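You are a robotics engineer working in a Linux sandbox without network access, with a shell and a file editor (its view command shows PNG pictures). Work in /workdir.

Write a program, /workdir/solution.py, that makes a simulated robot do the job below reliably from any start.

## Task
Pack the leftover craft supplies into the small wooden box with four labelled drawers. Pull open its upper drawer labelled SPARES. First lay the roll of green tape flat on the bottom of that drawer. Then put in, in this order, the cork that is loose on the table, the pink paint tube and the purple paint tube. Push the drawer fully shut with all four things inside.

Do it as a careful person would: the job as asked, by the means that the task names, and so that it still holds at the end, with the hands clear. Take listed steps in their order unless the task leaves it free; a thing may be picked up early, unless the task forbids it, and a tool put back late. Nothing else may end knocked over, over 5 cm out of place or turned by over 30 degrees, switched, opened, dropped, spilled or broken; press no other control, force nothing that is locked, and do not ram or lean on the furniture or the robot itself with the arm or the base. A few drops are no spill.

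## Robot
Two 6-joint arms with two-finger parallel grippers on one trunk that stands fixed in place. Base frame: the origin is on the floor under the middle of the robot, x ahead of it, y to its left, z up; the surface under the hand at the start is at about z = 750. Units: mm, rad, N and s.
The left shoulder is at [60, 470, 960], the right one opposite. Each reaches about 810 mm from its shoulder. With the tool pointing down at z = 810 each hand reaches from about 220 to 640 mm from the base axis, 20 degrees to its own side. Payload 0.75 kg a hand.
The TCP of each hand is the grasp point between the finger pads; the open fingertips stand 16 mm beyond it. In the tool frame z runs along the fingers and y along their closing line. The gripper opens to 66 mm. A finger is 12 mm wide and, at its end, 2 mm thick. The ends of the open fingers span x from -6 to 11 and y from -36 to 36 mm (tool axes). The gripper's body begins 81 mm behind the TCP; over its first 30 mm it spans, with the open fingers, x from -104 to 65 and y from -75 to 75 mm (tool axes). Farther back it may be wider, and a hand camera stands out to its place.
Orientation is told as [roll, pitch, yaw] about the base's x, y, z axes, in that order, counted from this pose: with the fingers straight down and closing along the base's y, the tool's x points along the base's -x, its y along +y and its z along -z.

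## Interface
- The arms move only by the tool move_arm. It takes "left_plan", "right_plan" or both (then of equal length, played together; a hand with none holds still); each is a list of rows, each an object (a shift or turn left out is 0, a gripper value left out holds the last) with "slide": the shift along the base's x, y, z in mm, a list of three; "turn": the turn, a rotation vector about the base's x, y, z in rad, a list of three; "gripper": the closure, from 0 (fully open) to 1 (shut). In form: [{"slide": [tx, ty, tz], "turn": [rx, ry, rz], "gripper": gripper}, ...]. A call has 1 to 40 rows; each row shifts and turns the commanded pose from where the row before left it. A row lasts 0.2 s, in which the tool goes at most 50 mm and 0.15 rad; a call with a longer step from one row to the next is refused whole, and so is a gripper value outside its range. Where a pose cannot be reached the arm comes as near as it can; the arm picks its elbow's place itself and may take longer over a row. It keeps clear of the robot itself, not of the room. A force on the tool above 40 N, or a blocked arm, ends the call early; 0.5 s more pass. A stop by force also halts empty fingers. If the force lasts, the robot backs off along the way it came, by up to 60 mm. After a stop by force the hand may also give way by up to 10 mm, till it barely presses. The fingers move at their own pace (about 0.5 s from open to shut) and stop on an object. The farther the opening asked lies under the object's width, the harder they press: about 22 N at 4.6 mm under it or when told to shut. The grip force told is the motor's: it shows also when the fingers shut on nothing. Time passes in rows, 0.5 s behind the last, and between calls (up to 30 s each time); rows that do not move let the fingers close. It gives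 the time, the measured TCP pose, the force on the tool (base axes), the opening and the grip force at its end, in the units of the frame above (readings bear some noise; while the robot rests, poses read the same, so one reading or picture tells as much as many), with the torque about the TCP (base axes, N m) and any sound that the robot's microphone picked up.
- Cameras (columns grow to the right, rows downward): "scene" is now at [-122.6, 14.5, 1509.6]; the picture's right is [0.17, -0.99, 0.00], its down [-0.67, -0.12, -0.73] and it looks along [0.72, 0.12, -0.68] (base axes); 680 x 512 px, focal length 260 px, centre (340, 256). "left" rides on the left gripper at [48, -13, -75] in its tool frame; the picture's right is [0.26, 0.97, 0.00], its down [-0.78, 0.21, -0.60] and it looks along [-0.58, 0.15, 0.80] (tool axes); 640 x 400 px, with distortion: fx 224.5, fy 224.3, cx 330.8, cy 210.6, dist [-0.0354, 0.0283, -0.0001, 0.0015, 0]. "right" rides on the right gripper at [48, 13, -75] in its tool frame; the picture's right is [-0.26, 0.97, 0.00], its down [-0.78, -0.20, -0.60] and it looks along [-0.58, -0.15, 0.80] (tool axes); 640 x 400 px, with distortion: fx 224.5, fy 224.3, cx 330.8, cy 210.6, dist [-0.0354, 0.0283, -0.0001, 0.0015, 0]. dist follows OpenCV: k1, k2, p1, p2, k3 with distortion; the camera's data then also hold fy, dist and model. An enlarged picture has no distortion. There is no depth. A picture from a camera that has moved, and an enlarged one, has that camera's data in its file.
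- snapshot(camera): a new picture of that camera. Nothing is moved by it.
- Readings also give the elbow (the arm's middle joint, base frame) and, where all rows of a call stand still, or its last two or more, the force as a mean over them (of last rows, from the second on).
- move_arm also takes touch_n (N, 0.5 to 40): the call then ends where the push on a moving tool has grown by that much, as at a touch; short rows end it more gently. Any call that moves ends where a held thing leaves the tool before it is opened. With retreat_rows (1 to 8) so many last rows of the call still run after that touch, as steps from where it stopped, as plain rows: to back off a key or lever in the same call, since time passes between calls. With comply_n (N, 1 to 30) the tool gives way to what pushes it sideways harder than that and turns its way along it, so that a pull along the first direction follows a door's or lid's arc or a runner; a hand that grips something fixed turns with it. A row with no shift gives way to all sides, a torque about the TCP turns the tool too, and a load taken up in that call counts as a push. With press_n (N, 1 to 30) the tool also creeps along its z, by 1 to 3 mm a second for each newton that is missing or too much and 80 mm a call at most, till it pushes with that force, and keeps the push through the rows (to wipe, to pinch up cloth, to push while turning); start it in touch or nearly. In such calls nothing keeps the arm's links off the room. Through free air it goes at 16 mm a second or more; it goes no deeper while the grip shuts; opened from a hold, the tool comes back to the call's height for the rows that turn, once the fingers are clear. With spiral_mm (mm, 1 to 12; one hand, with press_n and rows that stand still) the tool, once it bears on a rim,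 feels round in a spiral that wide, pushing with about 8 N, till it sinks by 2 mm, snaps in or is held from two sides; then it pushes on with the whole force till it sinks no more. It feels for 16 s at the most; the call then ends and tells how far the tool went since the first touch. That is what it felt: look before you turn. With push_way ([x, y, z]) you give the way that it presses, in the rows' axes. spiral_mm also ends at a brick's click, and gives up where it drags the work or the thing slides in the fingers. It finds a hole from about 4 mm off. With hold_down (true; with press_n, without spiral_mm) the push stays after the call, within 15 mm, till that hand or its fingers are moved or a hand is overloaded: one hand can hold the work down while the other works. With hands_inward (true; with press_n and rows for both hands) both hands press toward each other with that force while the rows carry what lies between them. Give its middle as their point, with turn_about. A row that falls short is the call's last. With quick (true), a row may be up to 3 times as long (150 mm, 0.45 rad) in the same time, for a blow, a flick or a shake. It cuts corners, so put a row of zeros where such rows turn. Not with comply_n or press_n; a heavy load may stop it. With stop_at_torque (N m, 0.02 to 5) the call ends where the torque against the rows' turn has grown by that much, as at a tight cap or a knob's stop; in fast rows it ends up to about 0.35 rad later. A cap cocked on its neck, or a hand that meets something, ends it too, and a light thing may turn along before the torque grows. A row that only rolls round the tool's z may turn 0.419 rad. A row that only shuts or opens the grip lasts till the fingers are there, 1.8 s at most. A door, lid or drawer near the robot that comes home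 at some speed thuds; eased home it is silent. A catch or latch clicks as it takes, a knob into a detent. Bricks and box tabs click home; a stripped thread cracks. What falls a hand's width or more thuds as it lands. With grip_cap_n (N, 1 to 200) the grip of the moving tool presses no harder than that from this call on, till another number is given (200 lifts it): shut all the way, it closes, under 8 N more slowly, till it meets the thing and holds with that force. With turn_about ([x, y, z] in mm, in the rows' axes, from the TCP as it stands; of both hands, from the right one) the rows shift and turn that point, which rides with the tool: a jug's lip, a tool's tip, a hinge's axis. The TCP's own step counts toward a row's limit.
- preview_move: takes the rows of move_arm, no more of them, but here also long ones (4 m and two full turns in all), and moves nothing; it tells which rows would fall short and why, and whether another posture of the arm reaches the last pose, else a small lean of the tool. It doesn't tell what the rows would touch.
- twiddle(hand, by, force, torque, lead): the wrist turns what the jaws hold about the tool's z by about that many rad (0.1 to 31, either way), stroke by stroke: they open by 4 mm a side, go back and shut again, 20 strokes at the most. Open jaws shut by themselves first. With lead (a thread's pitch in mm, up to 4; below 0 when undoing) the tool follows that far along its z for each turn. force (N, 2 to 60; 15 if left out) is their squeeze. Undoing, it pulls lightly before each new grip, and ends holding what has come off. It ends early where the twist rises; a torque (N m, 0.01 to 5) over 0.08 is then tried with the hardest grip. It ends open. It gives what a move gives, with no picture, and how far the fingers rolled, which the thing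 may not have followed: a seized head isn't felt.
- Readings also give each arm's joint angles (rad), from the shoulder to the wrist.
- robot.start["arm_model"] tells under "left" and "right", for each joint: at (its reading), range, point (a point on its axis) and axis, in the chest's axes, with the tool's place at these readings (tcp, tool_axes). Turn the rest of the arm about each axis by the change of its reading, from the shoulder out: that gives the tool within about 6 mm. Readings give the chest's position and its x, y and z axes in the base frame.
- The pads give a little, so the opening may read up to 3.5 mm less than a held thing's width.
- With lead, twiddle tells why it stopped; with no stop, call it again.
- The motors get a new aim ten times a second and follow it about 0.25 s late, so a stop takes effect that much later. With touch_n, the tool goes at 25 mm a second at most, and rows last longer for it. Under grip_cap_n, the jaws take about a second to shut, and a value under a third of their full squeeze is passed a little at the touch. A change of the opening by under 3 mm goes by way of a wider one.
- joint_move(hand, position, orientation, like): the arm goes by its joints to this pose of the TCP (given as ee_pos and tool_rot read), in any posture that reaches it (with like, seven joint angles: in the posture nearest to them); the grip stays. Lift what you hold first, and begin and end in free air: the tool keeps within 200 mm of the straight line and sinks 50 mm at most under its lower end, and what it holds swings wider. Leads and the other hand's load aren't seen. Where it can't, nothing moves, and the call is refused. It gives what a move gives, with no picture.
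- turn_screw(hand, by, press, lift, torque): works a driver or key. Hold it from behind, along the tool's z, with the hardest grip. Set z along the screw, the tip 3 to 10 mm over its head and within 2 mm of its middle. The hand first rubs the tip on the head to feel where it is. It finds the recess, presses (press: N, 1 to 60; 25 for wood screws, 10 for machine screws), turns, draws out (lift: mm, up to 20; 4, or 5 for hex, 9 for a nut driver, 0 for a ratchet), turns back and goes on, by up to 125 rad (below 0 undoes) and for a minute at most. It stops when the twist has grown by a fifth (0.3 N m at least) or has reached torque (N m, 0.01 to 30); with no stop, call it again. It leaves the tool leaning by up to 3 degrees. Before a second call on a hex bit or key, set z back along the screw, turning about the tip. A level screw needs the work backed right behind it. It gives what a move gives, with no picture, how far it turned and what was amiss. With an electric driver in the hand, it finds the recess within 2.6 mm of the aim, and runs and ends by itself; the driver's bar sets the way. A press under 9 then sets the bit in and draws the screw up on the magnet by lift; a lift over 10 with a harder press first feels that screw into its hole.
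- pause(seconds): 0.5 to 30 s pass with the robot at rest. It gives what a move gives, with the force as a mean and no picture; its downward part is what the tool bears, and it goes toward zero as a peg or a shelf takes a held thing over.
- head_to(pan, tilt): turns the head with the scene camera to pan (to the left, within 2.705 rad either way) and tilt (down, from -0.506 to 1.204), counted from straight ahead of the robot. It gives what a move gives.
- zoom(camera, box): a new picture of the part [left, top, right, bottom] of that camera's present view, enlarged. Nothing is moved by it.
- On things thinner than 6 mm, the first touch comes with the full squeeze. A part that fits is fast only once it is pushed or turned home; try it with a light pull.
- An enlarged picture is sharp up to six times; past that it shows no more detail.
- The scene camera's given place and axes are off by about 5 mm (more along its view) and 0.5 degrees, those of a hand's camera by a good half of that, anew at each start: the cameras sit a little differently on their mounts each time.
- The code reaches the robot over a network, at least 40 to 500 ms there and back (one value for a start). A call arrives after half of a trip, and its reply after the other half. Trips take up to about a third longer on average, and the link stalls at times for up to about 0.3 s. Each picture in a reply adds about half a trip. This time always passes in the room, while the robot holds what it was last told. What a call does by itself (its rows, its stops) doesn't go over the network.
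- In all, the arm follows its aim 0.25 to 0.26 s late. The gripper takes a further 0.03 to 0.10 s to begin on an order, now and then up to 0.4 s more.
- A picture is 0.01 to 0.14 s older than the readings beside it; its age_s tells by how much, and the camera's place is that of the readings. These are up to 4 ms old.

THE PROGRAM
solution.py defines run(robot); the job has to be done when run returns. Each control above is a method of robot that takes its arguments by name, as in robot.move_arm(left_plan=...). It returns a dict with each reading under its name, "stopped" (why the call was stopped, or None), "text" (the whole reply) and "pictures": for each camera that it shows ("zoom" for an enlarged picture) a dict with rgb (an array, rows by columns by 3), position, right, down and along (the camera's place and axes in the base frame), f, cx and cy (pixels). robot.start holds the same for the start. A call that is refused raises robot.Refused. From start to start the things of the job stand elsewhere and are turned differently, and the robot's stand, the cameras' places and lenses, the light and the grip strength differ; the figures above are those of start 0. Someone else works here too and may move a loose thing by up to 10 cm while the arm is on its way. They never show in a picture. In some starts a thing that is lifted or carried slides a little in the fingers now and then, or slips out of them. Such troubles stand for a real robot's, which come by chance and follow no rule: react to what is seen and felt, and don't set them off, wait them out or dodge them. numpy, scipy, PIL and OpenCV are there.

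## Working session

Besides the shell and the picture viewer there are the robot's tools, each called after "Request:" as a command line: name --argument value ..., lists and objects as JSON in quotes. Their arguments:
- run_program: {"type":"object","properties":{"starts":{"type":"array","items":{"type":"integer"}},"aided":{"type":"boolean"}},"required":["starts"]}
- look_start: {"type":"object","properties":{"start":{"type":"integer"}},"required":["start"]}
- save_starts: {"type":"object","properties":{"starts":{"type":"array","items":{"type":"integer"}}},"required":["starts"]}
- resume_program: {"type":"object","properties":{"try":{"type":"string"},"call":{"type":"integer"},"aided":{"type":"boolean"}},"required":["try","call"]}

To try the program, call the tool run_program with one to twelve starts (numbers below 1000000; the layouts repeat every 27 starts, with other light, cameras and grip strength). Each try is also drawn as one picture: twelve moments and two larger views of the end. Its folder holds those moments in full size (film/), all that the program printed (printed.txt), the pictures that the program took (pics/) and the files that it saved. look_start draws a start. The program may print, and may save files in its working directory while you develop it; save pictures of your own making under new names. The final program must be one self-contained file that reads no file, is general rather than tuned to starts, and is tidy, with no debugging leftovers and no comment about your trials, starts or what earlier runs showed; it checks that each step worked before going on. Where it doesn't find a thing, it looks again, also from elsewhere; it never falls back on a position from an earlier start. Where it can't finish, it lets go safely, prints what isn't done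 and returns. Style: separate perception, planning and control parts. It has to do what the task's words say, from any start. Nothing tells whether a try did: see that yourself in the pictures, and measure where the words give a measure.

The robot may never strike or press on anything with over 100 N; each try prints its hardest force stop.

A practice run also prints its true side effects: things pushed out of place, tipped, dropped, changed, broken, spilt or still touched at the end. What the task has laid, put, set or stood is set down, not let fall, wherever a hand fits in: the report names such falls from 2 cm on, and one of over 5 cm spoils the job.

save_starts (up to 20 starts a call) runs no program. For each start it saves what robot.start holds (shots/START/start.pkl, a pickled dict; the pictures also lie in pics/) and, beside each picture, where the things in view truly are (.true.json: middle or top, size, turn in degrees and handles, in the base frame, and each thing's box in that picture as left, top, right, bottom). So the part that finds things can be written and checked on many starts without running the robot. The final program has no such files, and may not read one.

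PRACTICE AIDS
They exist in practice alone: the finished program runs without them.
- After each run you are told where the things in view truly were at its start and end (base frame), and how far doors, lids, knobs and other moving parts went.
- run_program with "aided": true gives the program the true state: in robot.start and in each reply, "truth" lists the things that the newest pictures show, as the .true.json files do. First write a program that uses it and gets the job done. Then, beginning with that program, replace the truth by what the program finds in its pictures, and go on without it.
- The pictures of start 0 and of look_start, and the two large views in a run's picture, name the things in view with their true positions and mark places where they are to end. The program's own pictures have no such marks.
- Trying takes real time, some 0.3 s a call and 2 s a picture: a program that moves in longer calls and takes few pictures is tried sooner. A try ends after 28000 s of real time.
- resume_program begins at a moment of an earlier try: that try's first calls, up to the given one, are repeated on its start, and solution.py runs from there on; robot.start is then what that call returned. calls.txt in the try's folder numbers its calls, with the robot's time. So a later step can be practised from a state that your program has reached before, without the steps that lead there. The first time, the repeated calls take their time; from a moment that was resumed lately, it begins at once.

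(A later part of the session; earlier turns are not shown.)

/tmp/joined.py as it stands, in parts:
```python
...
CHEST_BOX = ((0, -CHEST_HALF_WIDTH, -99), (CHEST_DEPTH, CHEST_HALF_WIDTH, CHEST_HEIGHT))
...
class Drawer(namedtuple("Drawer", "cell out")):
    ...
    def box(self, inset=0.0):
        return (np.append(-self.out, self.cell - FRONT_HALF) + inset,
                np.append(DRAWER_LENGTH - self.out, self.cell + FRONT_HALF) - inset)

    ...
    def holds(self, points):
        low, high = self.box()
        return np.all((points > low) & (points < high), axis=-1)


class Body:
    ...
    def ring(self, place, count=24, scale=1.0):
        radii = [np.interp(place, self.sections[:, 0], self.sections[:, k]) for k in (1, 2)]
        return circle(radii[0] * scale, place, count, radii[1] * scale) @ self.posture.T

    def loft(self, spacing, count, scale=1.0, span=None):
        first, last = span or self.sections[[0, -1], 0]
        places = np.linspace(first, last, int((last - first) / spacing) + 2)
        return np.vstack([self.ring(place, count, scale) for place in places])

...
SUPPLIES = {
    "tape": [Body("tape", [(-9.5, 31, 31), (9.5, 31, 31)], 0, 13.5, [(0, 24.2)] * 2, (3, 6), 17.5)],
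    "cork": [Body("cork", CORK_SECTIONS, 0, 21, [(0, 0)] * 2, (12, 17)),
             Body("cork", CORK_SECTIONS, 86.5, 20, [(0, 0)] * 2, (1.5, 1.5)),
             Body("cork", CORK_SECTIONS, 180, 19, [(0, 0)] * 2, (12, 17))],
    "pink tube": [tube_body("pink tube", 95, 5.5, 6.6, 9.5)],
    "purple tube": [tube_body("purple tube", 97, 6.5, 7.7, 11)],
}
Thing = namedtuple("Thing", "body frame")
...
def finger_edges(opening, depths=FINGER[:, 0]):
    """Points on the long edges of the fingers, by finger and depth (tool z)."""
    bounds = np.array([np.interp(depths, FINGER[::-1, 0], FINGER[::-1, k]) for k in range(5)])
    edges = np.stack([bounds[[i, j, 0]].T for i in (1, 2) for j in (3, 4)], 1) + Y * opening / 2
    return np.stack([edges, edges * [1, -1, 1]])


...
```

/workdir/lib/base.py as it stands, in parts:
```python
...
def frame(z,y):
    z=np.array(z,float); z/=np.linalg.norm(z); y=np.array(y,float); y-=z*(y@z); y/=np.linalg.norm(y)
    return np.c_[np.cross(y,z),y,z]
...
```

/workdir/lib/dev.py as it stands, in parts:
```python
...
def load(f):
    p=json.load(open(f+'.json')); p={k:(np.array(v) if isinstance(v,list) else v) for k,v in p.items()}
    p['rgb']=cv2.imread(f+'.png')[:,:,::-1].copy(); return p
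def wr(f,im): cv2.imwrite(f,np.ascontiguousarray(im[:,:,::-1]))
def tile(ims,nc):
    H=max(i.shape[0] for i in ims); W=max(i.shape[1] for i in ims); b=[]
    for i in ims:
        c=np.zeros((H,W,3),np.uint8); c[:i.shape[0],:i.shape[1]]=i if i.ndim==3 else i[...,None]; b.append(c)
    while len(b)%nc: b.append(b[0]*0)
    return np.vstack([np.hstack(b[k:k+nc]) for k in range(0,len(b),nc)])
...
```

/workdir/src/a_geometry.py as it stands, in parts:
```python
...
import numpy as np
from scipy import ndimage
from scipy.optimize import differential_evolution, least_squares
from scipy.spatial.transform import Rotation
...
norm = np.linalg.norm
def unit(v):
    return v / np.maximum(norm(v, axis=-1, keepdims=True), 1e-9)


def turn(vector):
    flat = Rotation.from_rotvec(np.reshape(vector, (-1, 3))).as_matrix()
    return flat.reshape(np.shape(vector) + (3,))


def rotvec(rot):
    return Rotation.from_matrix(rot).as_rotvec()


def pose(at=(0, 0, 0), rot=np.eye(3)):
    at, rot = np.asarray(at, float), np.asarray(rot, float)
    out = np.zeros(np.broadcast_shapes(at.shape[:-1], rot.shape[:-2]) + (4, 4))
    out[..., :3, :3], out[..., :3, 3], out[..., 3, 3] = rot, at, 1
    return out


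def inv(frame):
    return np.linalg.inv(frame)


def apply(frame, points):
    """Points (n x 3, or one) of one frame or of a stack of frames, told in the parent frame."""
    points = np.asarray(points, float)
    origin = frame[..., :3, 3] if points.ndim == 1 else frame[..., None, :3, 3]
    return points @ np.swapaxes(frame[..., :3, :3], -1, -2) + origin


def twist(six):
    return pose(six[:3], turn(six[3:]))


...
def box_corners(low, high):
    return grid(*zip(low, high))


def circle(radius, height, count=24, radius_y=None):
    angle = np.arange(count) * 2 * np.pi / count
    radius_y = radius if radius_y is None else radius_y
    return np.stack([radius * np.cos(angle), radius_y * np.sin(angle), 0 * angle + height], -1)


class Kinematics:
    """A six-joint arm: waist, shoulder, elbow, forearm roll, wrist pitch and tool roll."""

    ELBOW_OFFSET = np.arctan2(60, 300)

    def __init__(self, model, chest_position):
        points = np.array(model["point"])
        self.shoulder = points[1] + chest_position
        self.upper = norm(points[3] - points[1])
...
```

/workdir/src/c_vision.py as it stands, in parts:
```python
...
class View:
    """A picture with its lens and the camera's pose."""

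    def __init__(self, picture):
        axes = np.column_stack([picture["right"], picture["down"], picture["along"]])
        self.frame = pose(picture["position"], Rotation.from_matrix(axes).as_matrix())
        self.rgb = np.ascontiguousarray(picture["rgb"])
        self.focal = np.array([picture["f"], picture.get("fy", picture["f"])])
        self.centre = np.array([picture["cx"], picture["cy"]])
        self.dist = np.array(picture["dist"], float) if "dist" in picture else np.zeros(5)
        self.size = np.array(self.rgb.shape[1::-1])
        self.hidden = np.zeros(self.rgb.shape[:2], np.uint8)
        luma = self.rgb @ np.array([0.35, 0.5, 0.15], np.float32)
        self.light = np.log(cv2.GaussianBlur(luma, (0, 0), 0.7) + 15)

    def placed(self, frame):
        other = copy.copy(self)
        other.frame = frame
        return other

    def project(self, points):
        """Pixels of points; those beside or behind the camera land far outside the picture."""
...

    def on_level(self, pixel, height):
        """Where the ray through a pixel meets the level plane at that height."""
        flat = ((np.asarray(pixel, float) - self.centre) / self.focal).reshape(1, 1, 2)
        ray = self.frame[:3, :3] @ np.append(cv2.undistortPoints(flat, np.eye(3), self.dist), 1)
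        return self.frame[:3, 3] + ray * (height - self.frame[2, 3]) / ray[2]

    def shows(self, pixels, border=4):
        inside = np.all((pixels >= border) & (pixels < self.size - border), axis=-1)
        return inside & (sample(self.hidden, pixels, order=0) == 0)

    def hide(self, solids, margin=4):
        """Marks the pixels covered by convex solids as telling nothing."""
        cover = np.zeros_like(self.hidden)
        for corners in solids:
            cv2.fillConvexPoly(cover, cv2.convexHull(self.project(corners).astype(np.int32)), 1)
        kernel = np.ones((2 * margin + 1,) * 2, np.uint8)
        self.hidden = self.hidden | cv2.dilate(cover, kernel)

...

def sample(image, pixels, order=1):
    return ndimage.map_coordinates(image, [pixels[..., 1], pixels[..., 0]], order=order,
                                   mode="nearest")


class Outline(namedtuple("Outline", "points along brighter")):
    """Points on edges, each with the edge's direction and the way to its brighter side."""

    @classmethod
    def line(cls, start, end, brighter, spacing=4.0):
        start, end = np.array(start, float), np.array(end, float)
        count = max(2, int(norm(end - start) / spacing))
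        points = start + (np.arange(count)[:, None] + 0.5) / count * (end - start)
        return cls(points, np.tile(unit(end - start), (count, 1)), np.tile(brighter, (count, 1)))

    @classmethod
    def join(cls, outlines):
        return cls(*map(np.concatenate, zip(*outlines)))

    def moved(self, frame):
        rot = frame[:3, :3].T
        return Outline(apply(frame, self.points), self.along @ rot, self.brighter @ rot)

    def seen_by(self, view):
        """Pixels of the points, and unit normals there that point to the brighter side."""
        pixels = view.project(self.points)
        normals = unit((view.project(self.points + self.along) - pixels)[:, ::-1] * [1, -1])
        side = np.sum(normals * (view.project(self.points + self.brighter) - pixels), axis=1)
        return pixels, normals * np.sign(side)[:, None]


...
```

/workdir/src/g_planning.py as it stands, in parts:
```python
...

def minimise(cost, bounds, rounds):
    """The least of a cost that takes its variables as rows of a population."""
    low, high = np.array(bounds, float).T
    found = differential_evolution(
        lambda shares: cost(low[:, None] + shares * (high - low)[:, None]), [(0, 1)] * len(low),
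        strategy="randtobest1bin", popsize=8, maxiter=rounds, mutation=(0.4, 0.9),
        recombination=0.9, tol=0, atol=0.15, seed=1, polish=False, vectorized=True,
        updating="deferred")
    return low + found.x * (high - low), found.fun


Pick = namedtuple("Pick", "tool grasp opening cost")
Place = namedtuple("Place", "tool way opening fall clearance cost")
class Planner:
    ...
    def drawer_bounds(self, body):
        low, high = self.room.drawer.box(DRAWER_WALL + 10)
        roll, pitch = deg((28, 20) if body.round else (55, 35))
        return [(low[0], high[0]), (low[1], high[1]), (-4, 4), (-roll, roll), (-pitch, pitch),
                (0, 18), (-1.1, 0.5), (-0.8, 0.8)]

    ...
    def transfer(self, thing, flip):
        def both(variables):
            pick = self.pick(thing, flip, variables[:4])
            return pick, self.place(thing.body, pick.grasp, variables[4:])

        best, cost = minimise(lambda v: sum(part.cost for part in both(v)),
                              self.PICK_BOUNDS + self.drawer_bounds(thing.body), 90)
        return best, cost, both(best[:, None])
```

View /workdir/view/m.png

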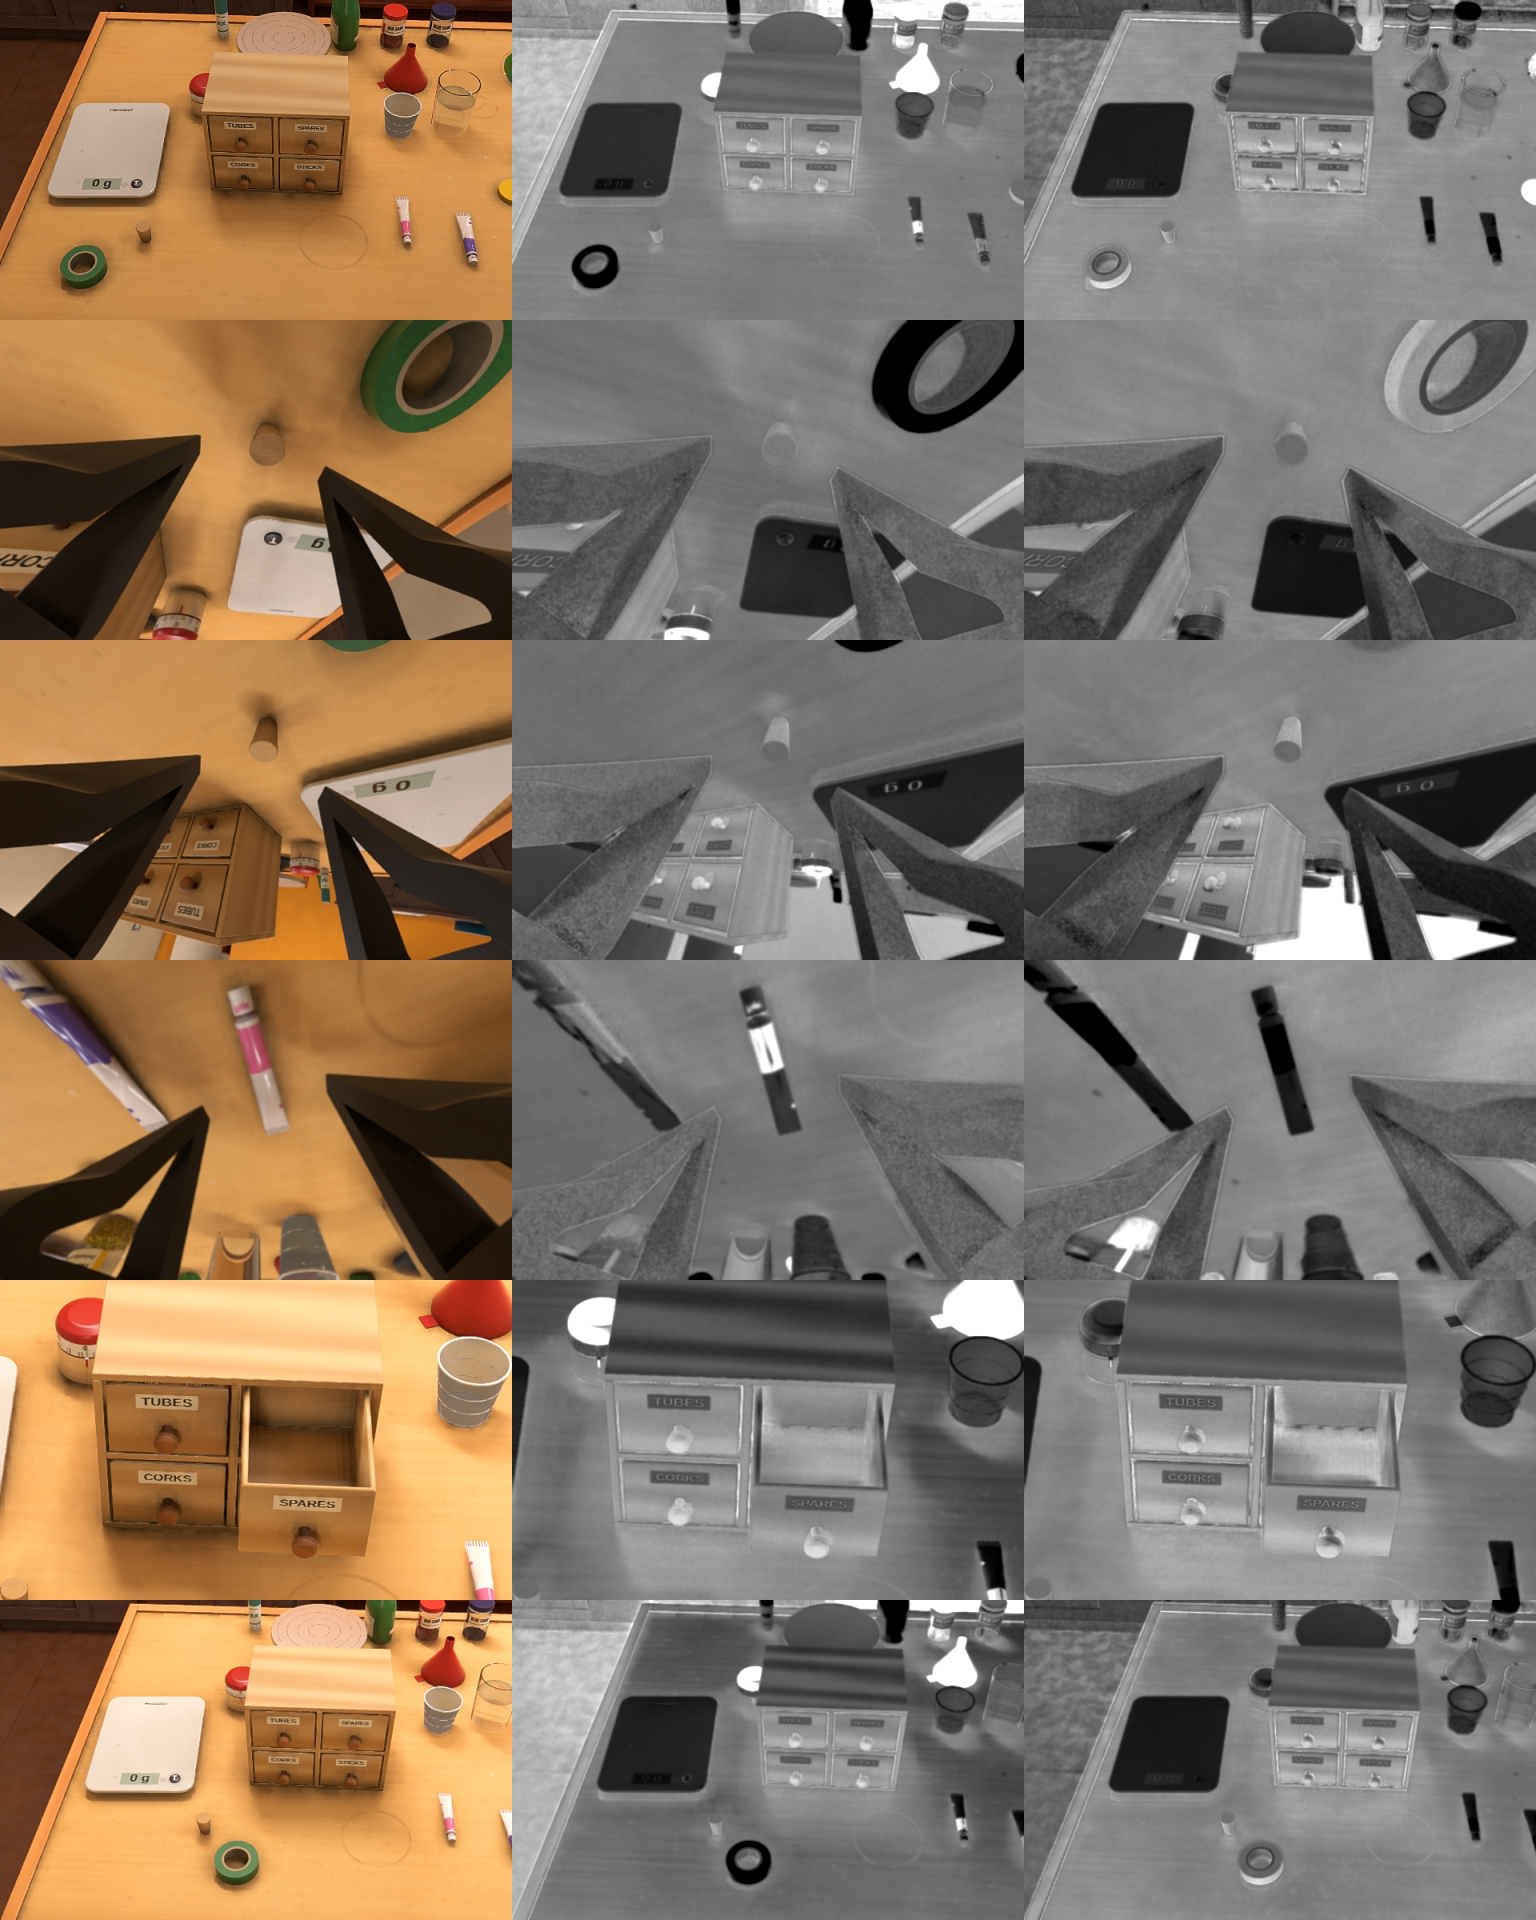

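```bash
cd /workdir; python3 - <<'E'
s=open('/workdir/src/c_vision.py').read()
s=s.replace("""        self.light = np.log(cv2.GaussianBlur(luma, (0, 0), 0.7) + 15)
""","""        self.light = np.log(cv2.GaussianBlur(luma, (0, 0), 0.7) + 15)
        logs = np.log(cv2.GaussianBlur(self.rgb.astype(np.float32), (0, 0), 0.8) + 12)
        self.tones = np.dstack([self.light, -np.diff(logs, axis=2)])
""")
s=s.replace('''    """A picture with its lens and the camera's pose."""''','''    """A picture with its lens and the camera's pose.

    Its tones are the logarithms of the brightness, of red over green and of green over blue.
    """''')
s=s.replace("""    def on_level(self""","""    def scale_at(self, point):
        \"\"\"Pixels to the mm at a point.\"\"\"
        return self.focal[0] / max((point - self.frame[:3, 3]) @ self.frame[:3, 2], 20)

    def on_level(self""")
s=s.replace("""        return inside & (sample(self.hidden, pixels, order=0) == 0)""","""        return inside & (sample(self.hidden, pixels, cv2.INTER_NEAREST) == 0)""")
a=s.index("def sample("); b=s.index("class Outline")
s=s[:a]+'''def sample(image, pixels, mode=cv2.INTER_LINEAR):
    table = np.ascontiguousarray(pixels, np.float32).reshape(len(pixels), -1, 2)
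    values = cv2.remap(image, table, None, mode, borderMode=cv2.BORDER_REPLICATE)
    return values.reshape(pixels.shape[:-1] + image.shape[2:])


'''+s[b:]
open('/workdir/src/c_vision.py','w').write(s)

s=open('/workdir/src/g_planning.py').read()
a=s.index("def minimise"); b=s.index("Pick = named")
s=s[:a]+s[b:]
s=s.replace("self.drawer_bounds(thing.body), 90)","self.drawer_bounds(thing.body), 96, 90)")
open('/workdir/src/g_planning.py','w').write(s)

s=open('/workdir/src/a_geometry.py').read()
s=s.replace("from scipy import ndimage\n","")
s=s.replace("class Kinematics:",'''def minimise(cost, bounds, population, rounds, seed=0):
    """Searches within bounds for the least of a cost that takes one row for each variable."""
    low, high = np.array(bounds, float).T
    found = differential_evolution(
        lambda shares: cost(low[:, None] + shares * (high - low)[:, None]), [(0, 1)] * len(low),
        strategy="randtobest1bin", popsize=population // len(low), maxiter=rounds,
        mutation=(0.4, 0.9), recombination=0.9, tol=0, atol=0.05, seed=seed, polish=False,
        vectorized=True, updating="deferred")
    return low + found.x * (high - low), found.fun


class Kinematics:''')
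s=s.replace('''def twist(six):
    return pose(six[:3], turn(six[3:]))''','''def twist(six):
    return pose(six[..., :3], turn(six[..., 3:]))''')
open('/workdir/src/a_geometry.py','w').write(s)
E
cat > src/e_supplies.py <<'E'

# =================================================================================================
# Perception: the supplies
# =================================================================================================

# How a part's tones differ from those around it; None stands for any difference.
GREEN, PALE, PAINTED = np.array([[0, -3.5, 0], [0, 0, -4], [0, 1.8, -1.8]], np.float32)
ANY_TONE = np.array([6, 10, 10], np.float32)
COMPASS = circle(1, 0, 24)[:, :2]


def visible_parts(body):
    """Convex parts of a body, each with the cue by which its outline shows."""
    first, last = body.sections[[0, -1], 0]
    if body.name == "tape":
        return [(body.loft(99, 32), GREEN), (body.ring(last, 24, 0.66), -GREEN)]
    if body.name == "cork":
        ends = [body.ring(first), body.ring(last)]
        top = [(max(ends, key=lambda ring: ring[0, 2]), None)] if body.round else []
        return [(np.vstack(ends), None)] + top
    return [(body.loft(45, 16, span=(first + 14.5, last)), PALE),
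            (body.loft(99, 12, span=(first, first + 11)), PALE),
            (body.loft(99, 16, span=(first + 17.5, -4.3)), PAINTED)]


def coloured(view, name):
    """The pixels that may belong to a supply (of a tube, to its painted band)."""
    red, yellow = view.tones[..., 1], view.tones[..., 2]
    if name == "tape":
        return (red < -0.04) & (yellow > 0.15)
    if name == "pink tube":
        return (red - yellow > 0.4) & (red + yellow > 0.12) & (yellow < 0.12)
    if name == "purple tube":
        return (red - yellow > 0.35) & (red + yellow < 0.12)
    return (red > 0.1) & (red < 0.8) & (yellow > 0.3) & (yellow < 1.0)


def outline_match(view, parts, frames):
    """For each pose, the shares of the parts' outlines that show as edges, and that are in view."""
    scale = view.scale_at(frames[:, :3, 3].mean(axis=0))
    matched = in_view = total = 0
    for points, cue in parts:
        pixels = view.project(apply(frames, points)).astype(np.float32)
        corners = np.take_along_axis(pixels, (pixels @ COMPASS.T).argmax(axis=1)[..., None], 1)
        sides = np.roll(corners, -1, axis=1) - corners
        spots = corners[:, :, None] + sides[:, :, None] * (np.arange(5)[:, None] + 0.5) / 5
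        outward = unit(sides[:, :, None, ::-1] * [1, -1])
        length = norm(sides, axis=-1)[..., None] / 5
        shown = view.shows(spots) * length
        for reach, weight in ((max(1.2, 0.8 * scale), 0.65), (max(2.5, 2.5 * scale), 0.35)):
            step = (sample(view.tones, spots - reach * outward)
                    - sample(view.tones, spots + reach * outward))
            edge = np.tanh(norm(step * ANY_TONE, axis=-1) if cue is None else step @ cue)
            matched = matched + weight * np.sum(edge * shown, axis=(1, 2))
        in_view, total = in_view + shown.sum(axis=(1, 2)), total + 5 * length.sum(axis=(1, 2))
    return matched / total, in_view / total


Found = namedtuple("Found", "thing quality in_view")


def fit_thing(views, thing, pivot, reach, stiffness=0.0):
    """Twists a thing about a pivot frame, by up to reach (six numbers), to suit the views."""
    parts, reach = visible_parts(thing.body), np.array(reach, float)
    free = np.flatnonzero(reach)

    def frames(shares):
        change = np.zeros((shares.shape[1], 6))
        change[:, free] = shares.T * reach[free]
        return pivot @ twist(change) @ inv(pivot) @ thing.frame

    def match(shares):
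        return np.mean([outline_match(view, parts, frames(shares)) for view in views], axis=0)

    def cost(shares):
        matched, in_view = match(shares)
        return 100 * (0.25 * in_view - matched) + stiffness * np.sum(shares ** 2, axis=0)

    best = minimise(cost, [(-1, 1)] * len(free), 30 * len(free), 6 * len(free) + 8)[0][:, None]
    matched, in_view = match(best)[:, 0]
    return Found(Thing(thing.body, frames(best)[0]), matched / max(in_view, 0.05), in_view)


def spots_of(view, name, scale):
    """Pixels around which a supply may be, the likeliest first."""
    mask = coloured(view, name) & (view.hidden == 0)
    if name == "cork":
        def blur(sigma):
            return cv2.GaussianBlur(view.tones, (0, 0), sigma * scale)

        bold = norm((blur(4) - blur(12)) * ANY_TONE, axis=-1)
        size = int(24 * scale) | 1
        plain = cv2.blur(mask.astype(np.float32), (size, size)) > 0.7
        bold = bold * plain
        rows, columns = np.nonzero((bold == cv2.dilate(bold, np.ones((size, size)))) & (bold > 0.35))
        return np.column_stack([columns, rows])[np.argsort(-bold[rows, columns])]
    size = int(5 * scale) | 1
    mask = cv2.morphologyEx(mask.astype(np.uint8), cv2.MORPH_CLOSE, np.ones((size, size)))
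    _, _, stats, _ = cv2.connectedComponentsWithStats(mask)
    blobs = stats[1:][stats[1:, 4] > 40 * scale ** 2]
    blobs = blobs[np.argsort(-blobs[:, 4])]
    return blobs[:, :2] + blobs[:, 2:4] / 2


def search_level(view, name, level, centre, allowed):
    """The best match for a supply that rests on a level, where allowed(point) holds."""
    bodies = SUPPLIES[name]
    spots = [view.on_level(pixel, level + bodies[0].height)
             for pixel in spots_of(view, name, view.scale_at(centre))]
    best = None
    for spot in [spot for spot in spots if allowed(spot)][:6]:
        for body in bodies:
            pivot = pose(view.on_level(view.project(spot), level + body.height))
            band = X * 17 if "tube" in name else np.zeros(3)
            reach = 8 if "tube" in name else 16
            found = fit_thing([view], Thing(body, pivot @ pose(band)), pivot,
                              (reach, reach, 0, 0, 0, 0 if body.round else 3.6))
            if found.in_view > 0.4 and (best is None or found.quality > best.quality):
                best = found
    return best

E
cat >> lib/dev.py <<'E'
def overlay(v,things,box=None,sc=1,cols=((0,255,255),(0,0,255),(255,255,255),(255,0,0))):
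    im=cv2.resize(v.rgb,None,fx=sc,fy=sc,interpolation=cv2.INTER_CUBIC)
    hid=cv2.resize(v.hidden,None,fx=sc,fy=sc,interpolation=cv2.INTER_NEAREST)>0; im[hid]=im[hid]*.6+np.array([0,0,60])
    for t,c in zip(things,cols*3):
        if t is None: continue
        for P,_ in visible_parts(t.body):
            px=(v.project(apply(t.frame,P))+.5)*sc-.5
            cv2.polylines(im,[np.round(cv2.convexHull(px.astype(np.float32))*16).astype(np.int32)],True,c,1,cv2.LINE_AA,4)
    return im if box is None else im[max(0,int(box[1]*sc)):int(box[3]*sc),max(0,int(box[0]*sc)):int(box[2]*sc)]
def crop(v,things,P,mm=60,out=300):
    u,w=v.project(P); r=mm*v.scale_at(np.array(P,float)); sc=max(1,round(out/2/r,1))
    im=overlay(v,things,None,sc); M=np.array([[out/2/r/sc,0,out/2-(u+.5)*out/2/r],[0,out/2/r/sc,out/2-(w+.5)*out/2/r]])
    return cv2.warpAffine(im,M,(out,out))
def label(im,t): cv2.putText(im,t,(3,14),0,.45,(0,0,0),3); cv2.putText(im,t,(3,14),0,.45,(255,255,255),1); return im
E
cat > /tmp/t.py <<'E'
exec(open('lib/dev.py').read())
import time
L=pickle.load(open('runs/011_start1/log.pkl','rb'))
V=lambda i:View(L[i]['pic']).placed(L[i]['frame'])
N={'pink':'pink tube','purp':'purple tube','bott':'cork','insu':'tape'}; ims=[]
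TR={'pink tube':(-48,-199,5),'purple tube':(-78,-290,6),'cork':(-101,189,16),'tape':(-160,265,9)}
for i,n in [(i,N[L[i]['tag'][:4]]) for i in list(range(7,15))+list(range(20,28))+[29,30,31,32]]+[(0,n) for n in TR]:
    v=V(i)
    if i==0: v=v.placed(L[32]['frame'])
    if L[i]['cam']!='zoom': v.hide(apply(L[i]['tools'][L[i]['cam']],finger_edges(66).reshape(-1,3)).reshape(2,-1,3))
    else: v.hide([box_corners((-25,-105,0),CHEST_BOX[1])])
    t=time.time(); P=np.array(TR[n],float)
    f=search_level(v,n,0,P,lambda p:norm(p-P)<(130 if L[i]['cam']!='zoom' else 400) and p[0]<150)
    print(i,n,f.thing.frame[:3,3]-P,'%.1f'%np.degrees(rotvec(f.thing.frame[:3,:3])[2]),SUPPLIES[n].index(f.thing.body),'%.2f %.2f %.1fs'%(f.quality,f.in_view,time.time()-t))
    ims.append(label(crop(v,[f.thing],P,30 if n=='cork' else 55),f'{i} {f.quality:.2f}'))
wr('view/m.png',tile(ims,6))
E
python3 /tmp/t.py 2>&1 | tail -28
```

```text
7 pink tube [-3.48  0.74 -0.01] -0.5 0 0.73 1.00 0.3s
8 pink tube [-2.59  0.02 -0.01] -1.2 0 0.74 1.00 0.3s
9 pink tube [-0.48  0.11 -0.01] -1.4 0 0.69 1.00 0.2s
10 pink tube [-1.23  1.17 -0.01] -0.8 0 0.79 0.93 0.1s
11 purple tube [-2.14  0.65 -0.14] -0.9 0 0.67 1.00 0.1s
12 purple tube [-0.8   0.19 -0.14] -1.1 0 0.68 1.00 0.1s
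13 purple tube [ 0.66  1.11 -0.14] -0.3 0 0.65 1.00 0.2s
14 purple tube [-0.73  1.98 -0.14] 0.1 0 0.75 0.92 0.2s
20 cork [-60.45  76.03  -6.3 ] 13.9 1 0.90 1.00 1.1s
21 cork [-56.58  79.85  -6.3 ] 41.3 1 0.87 1.00 1.1s
22 cork [0.46 0.08 0.  ] 0.0 0 0.83 1.00 1.2s
23 cork [ 0.73 -1.15  0.  ] 0.0 0 0.86 1.00 1.3s
24 tape [-0.56  0.83  0.5 ] 0.0 0 0.82 1.00 0.1s
25 tape [-0.66  0.95  0.5 ] 0.0 0 0.82 1.00 0.0s
26 tape [0.7  0.54 0.5 ] 0.0 0 0.78 1.00 0.0s
27 tape [ 0.55 -0.56  0.5 ] 0.0 0 0.77 1.00 0.0s
29 tape [-1.4   1.64  0.5 ] 0.0 0 0.87 1.00 0.0s
30 cork [-49.74  80.99  -6.3 ] -83.3 1 0.92 1.00 1.2s
31 pink tube [-1.82 -1.32 -0.01] -0.1 0 0.72 1.00 0.2s
32 purple tube [-1.4  -1.78 -0.14] 0.1 0 0.73 1.00 0.1s
0 pink tube [-1.88 -1.19 -0.01] -0.0 0 0.73 1.00 0.2s
0 purple tube [-1.65 -1.66 -0.14] 0.3 0 0.74 1.00 0.1s
0 cork [-50.41  83.03  -6.3 ] -75.4 1 0.98 1.00 1.2s
0 tape [-0.93  2.18  0.5 ] 0.0 0 0.84 1.00 0.1s
```

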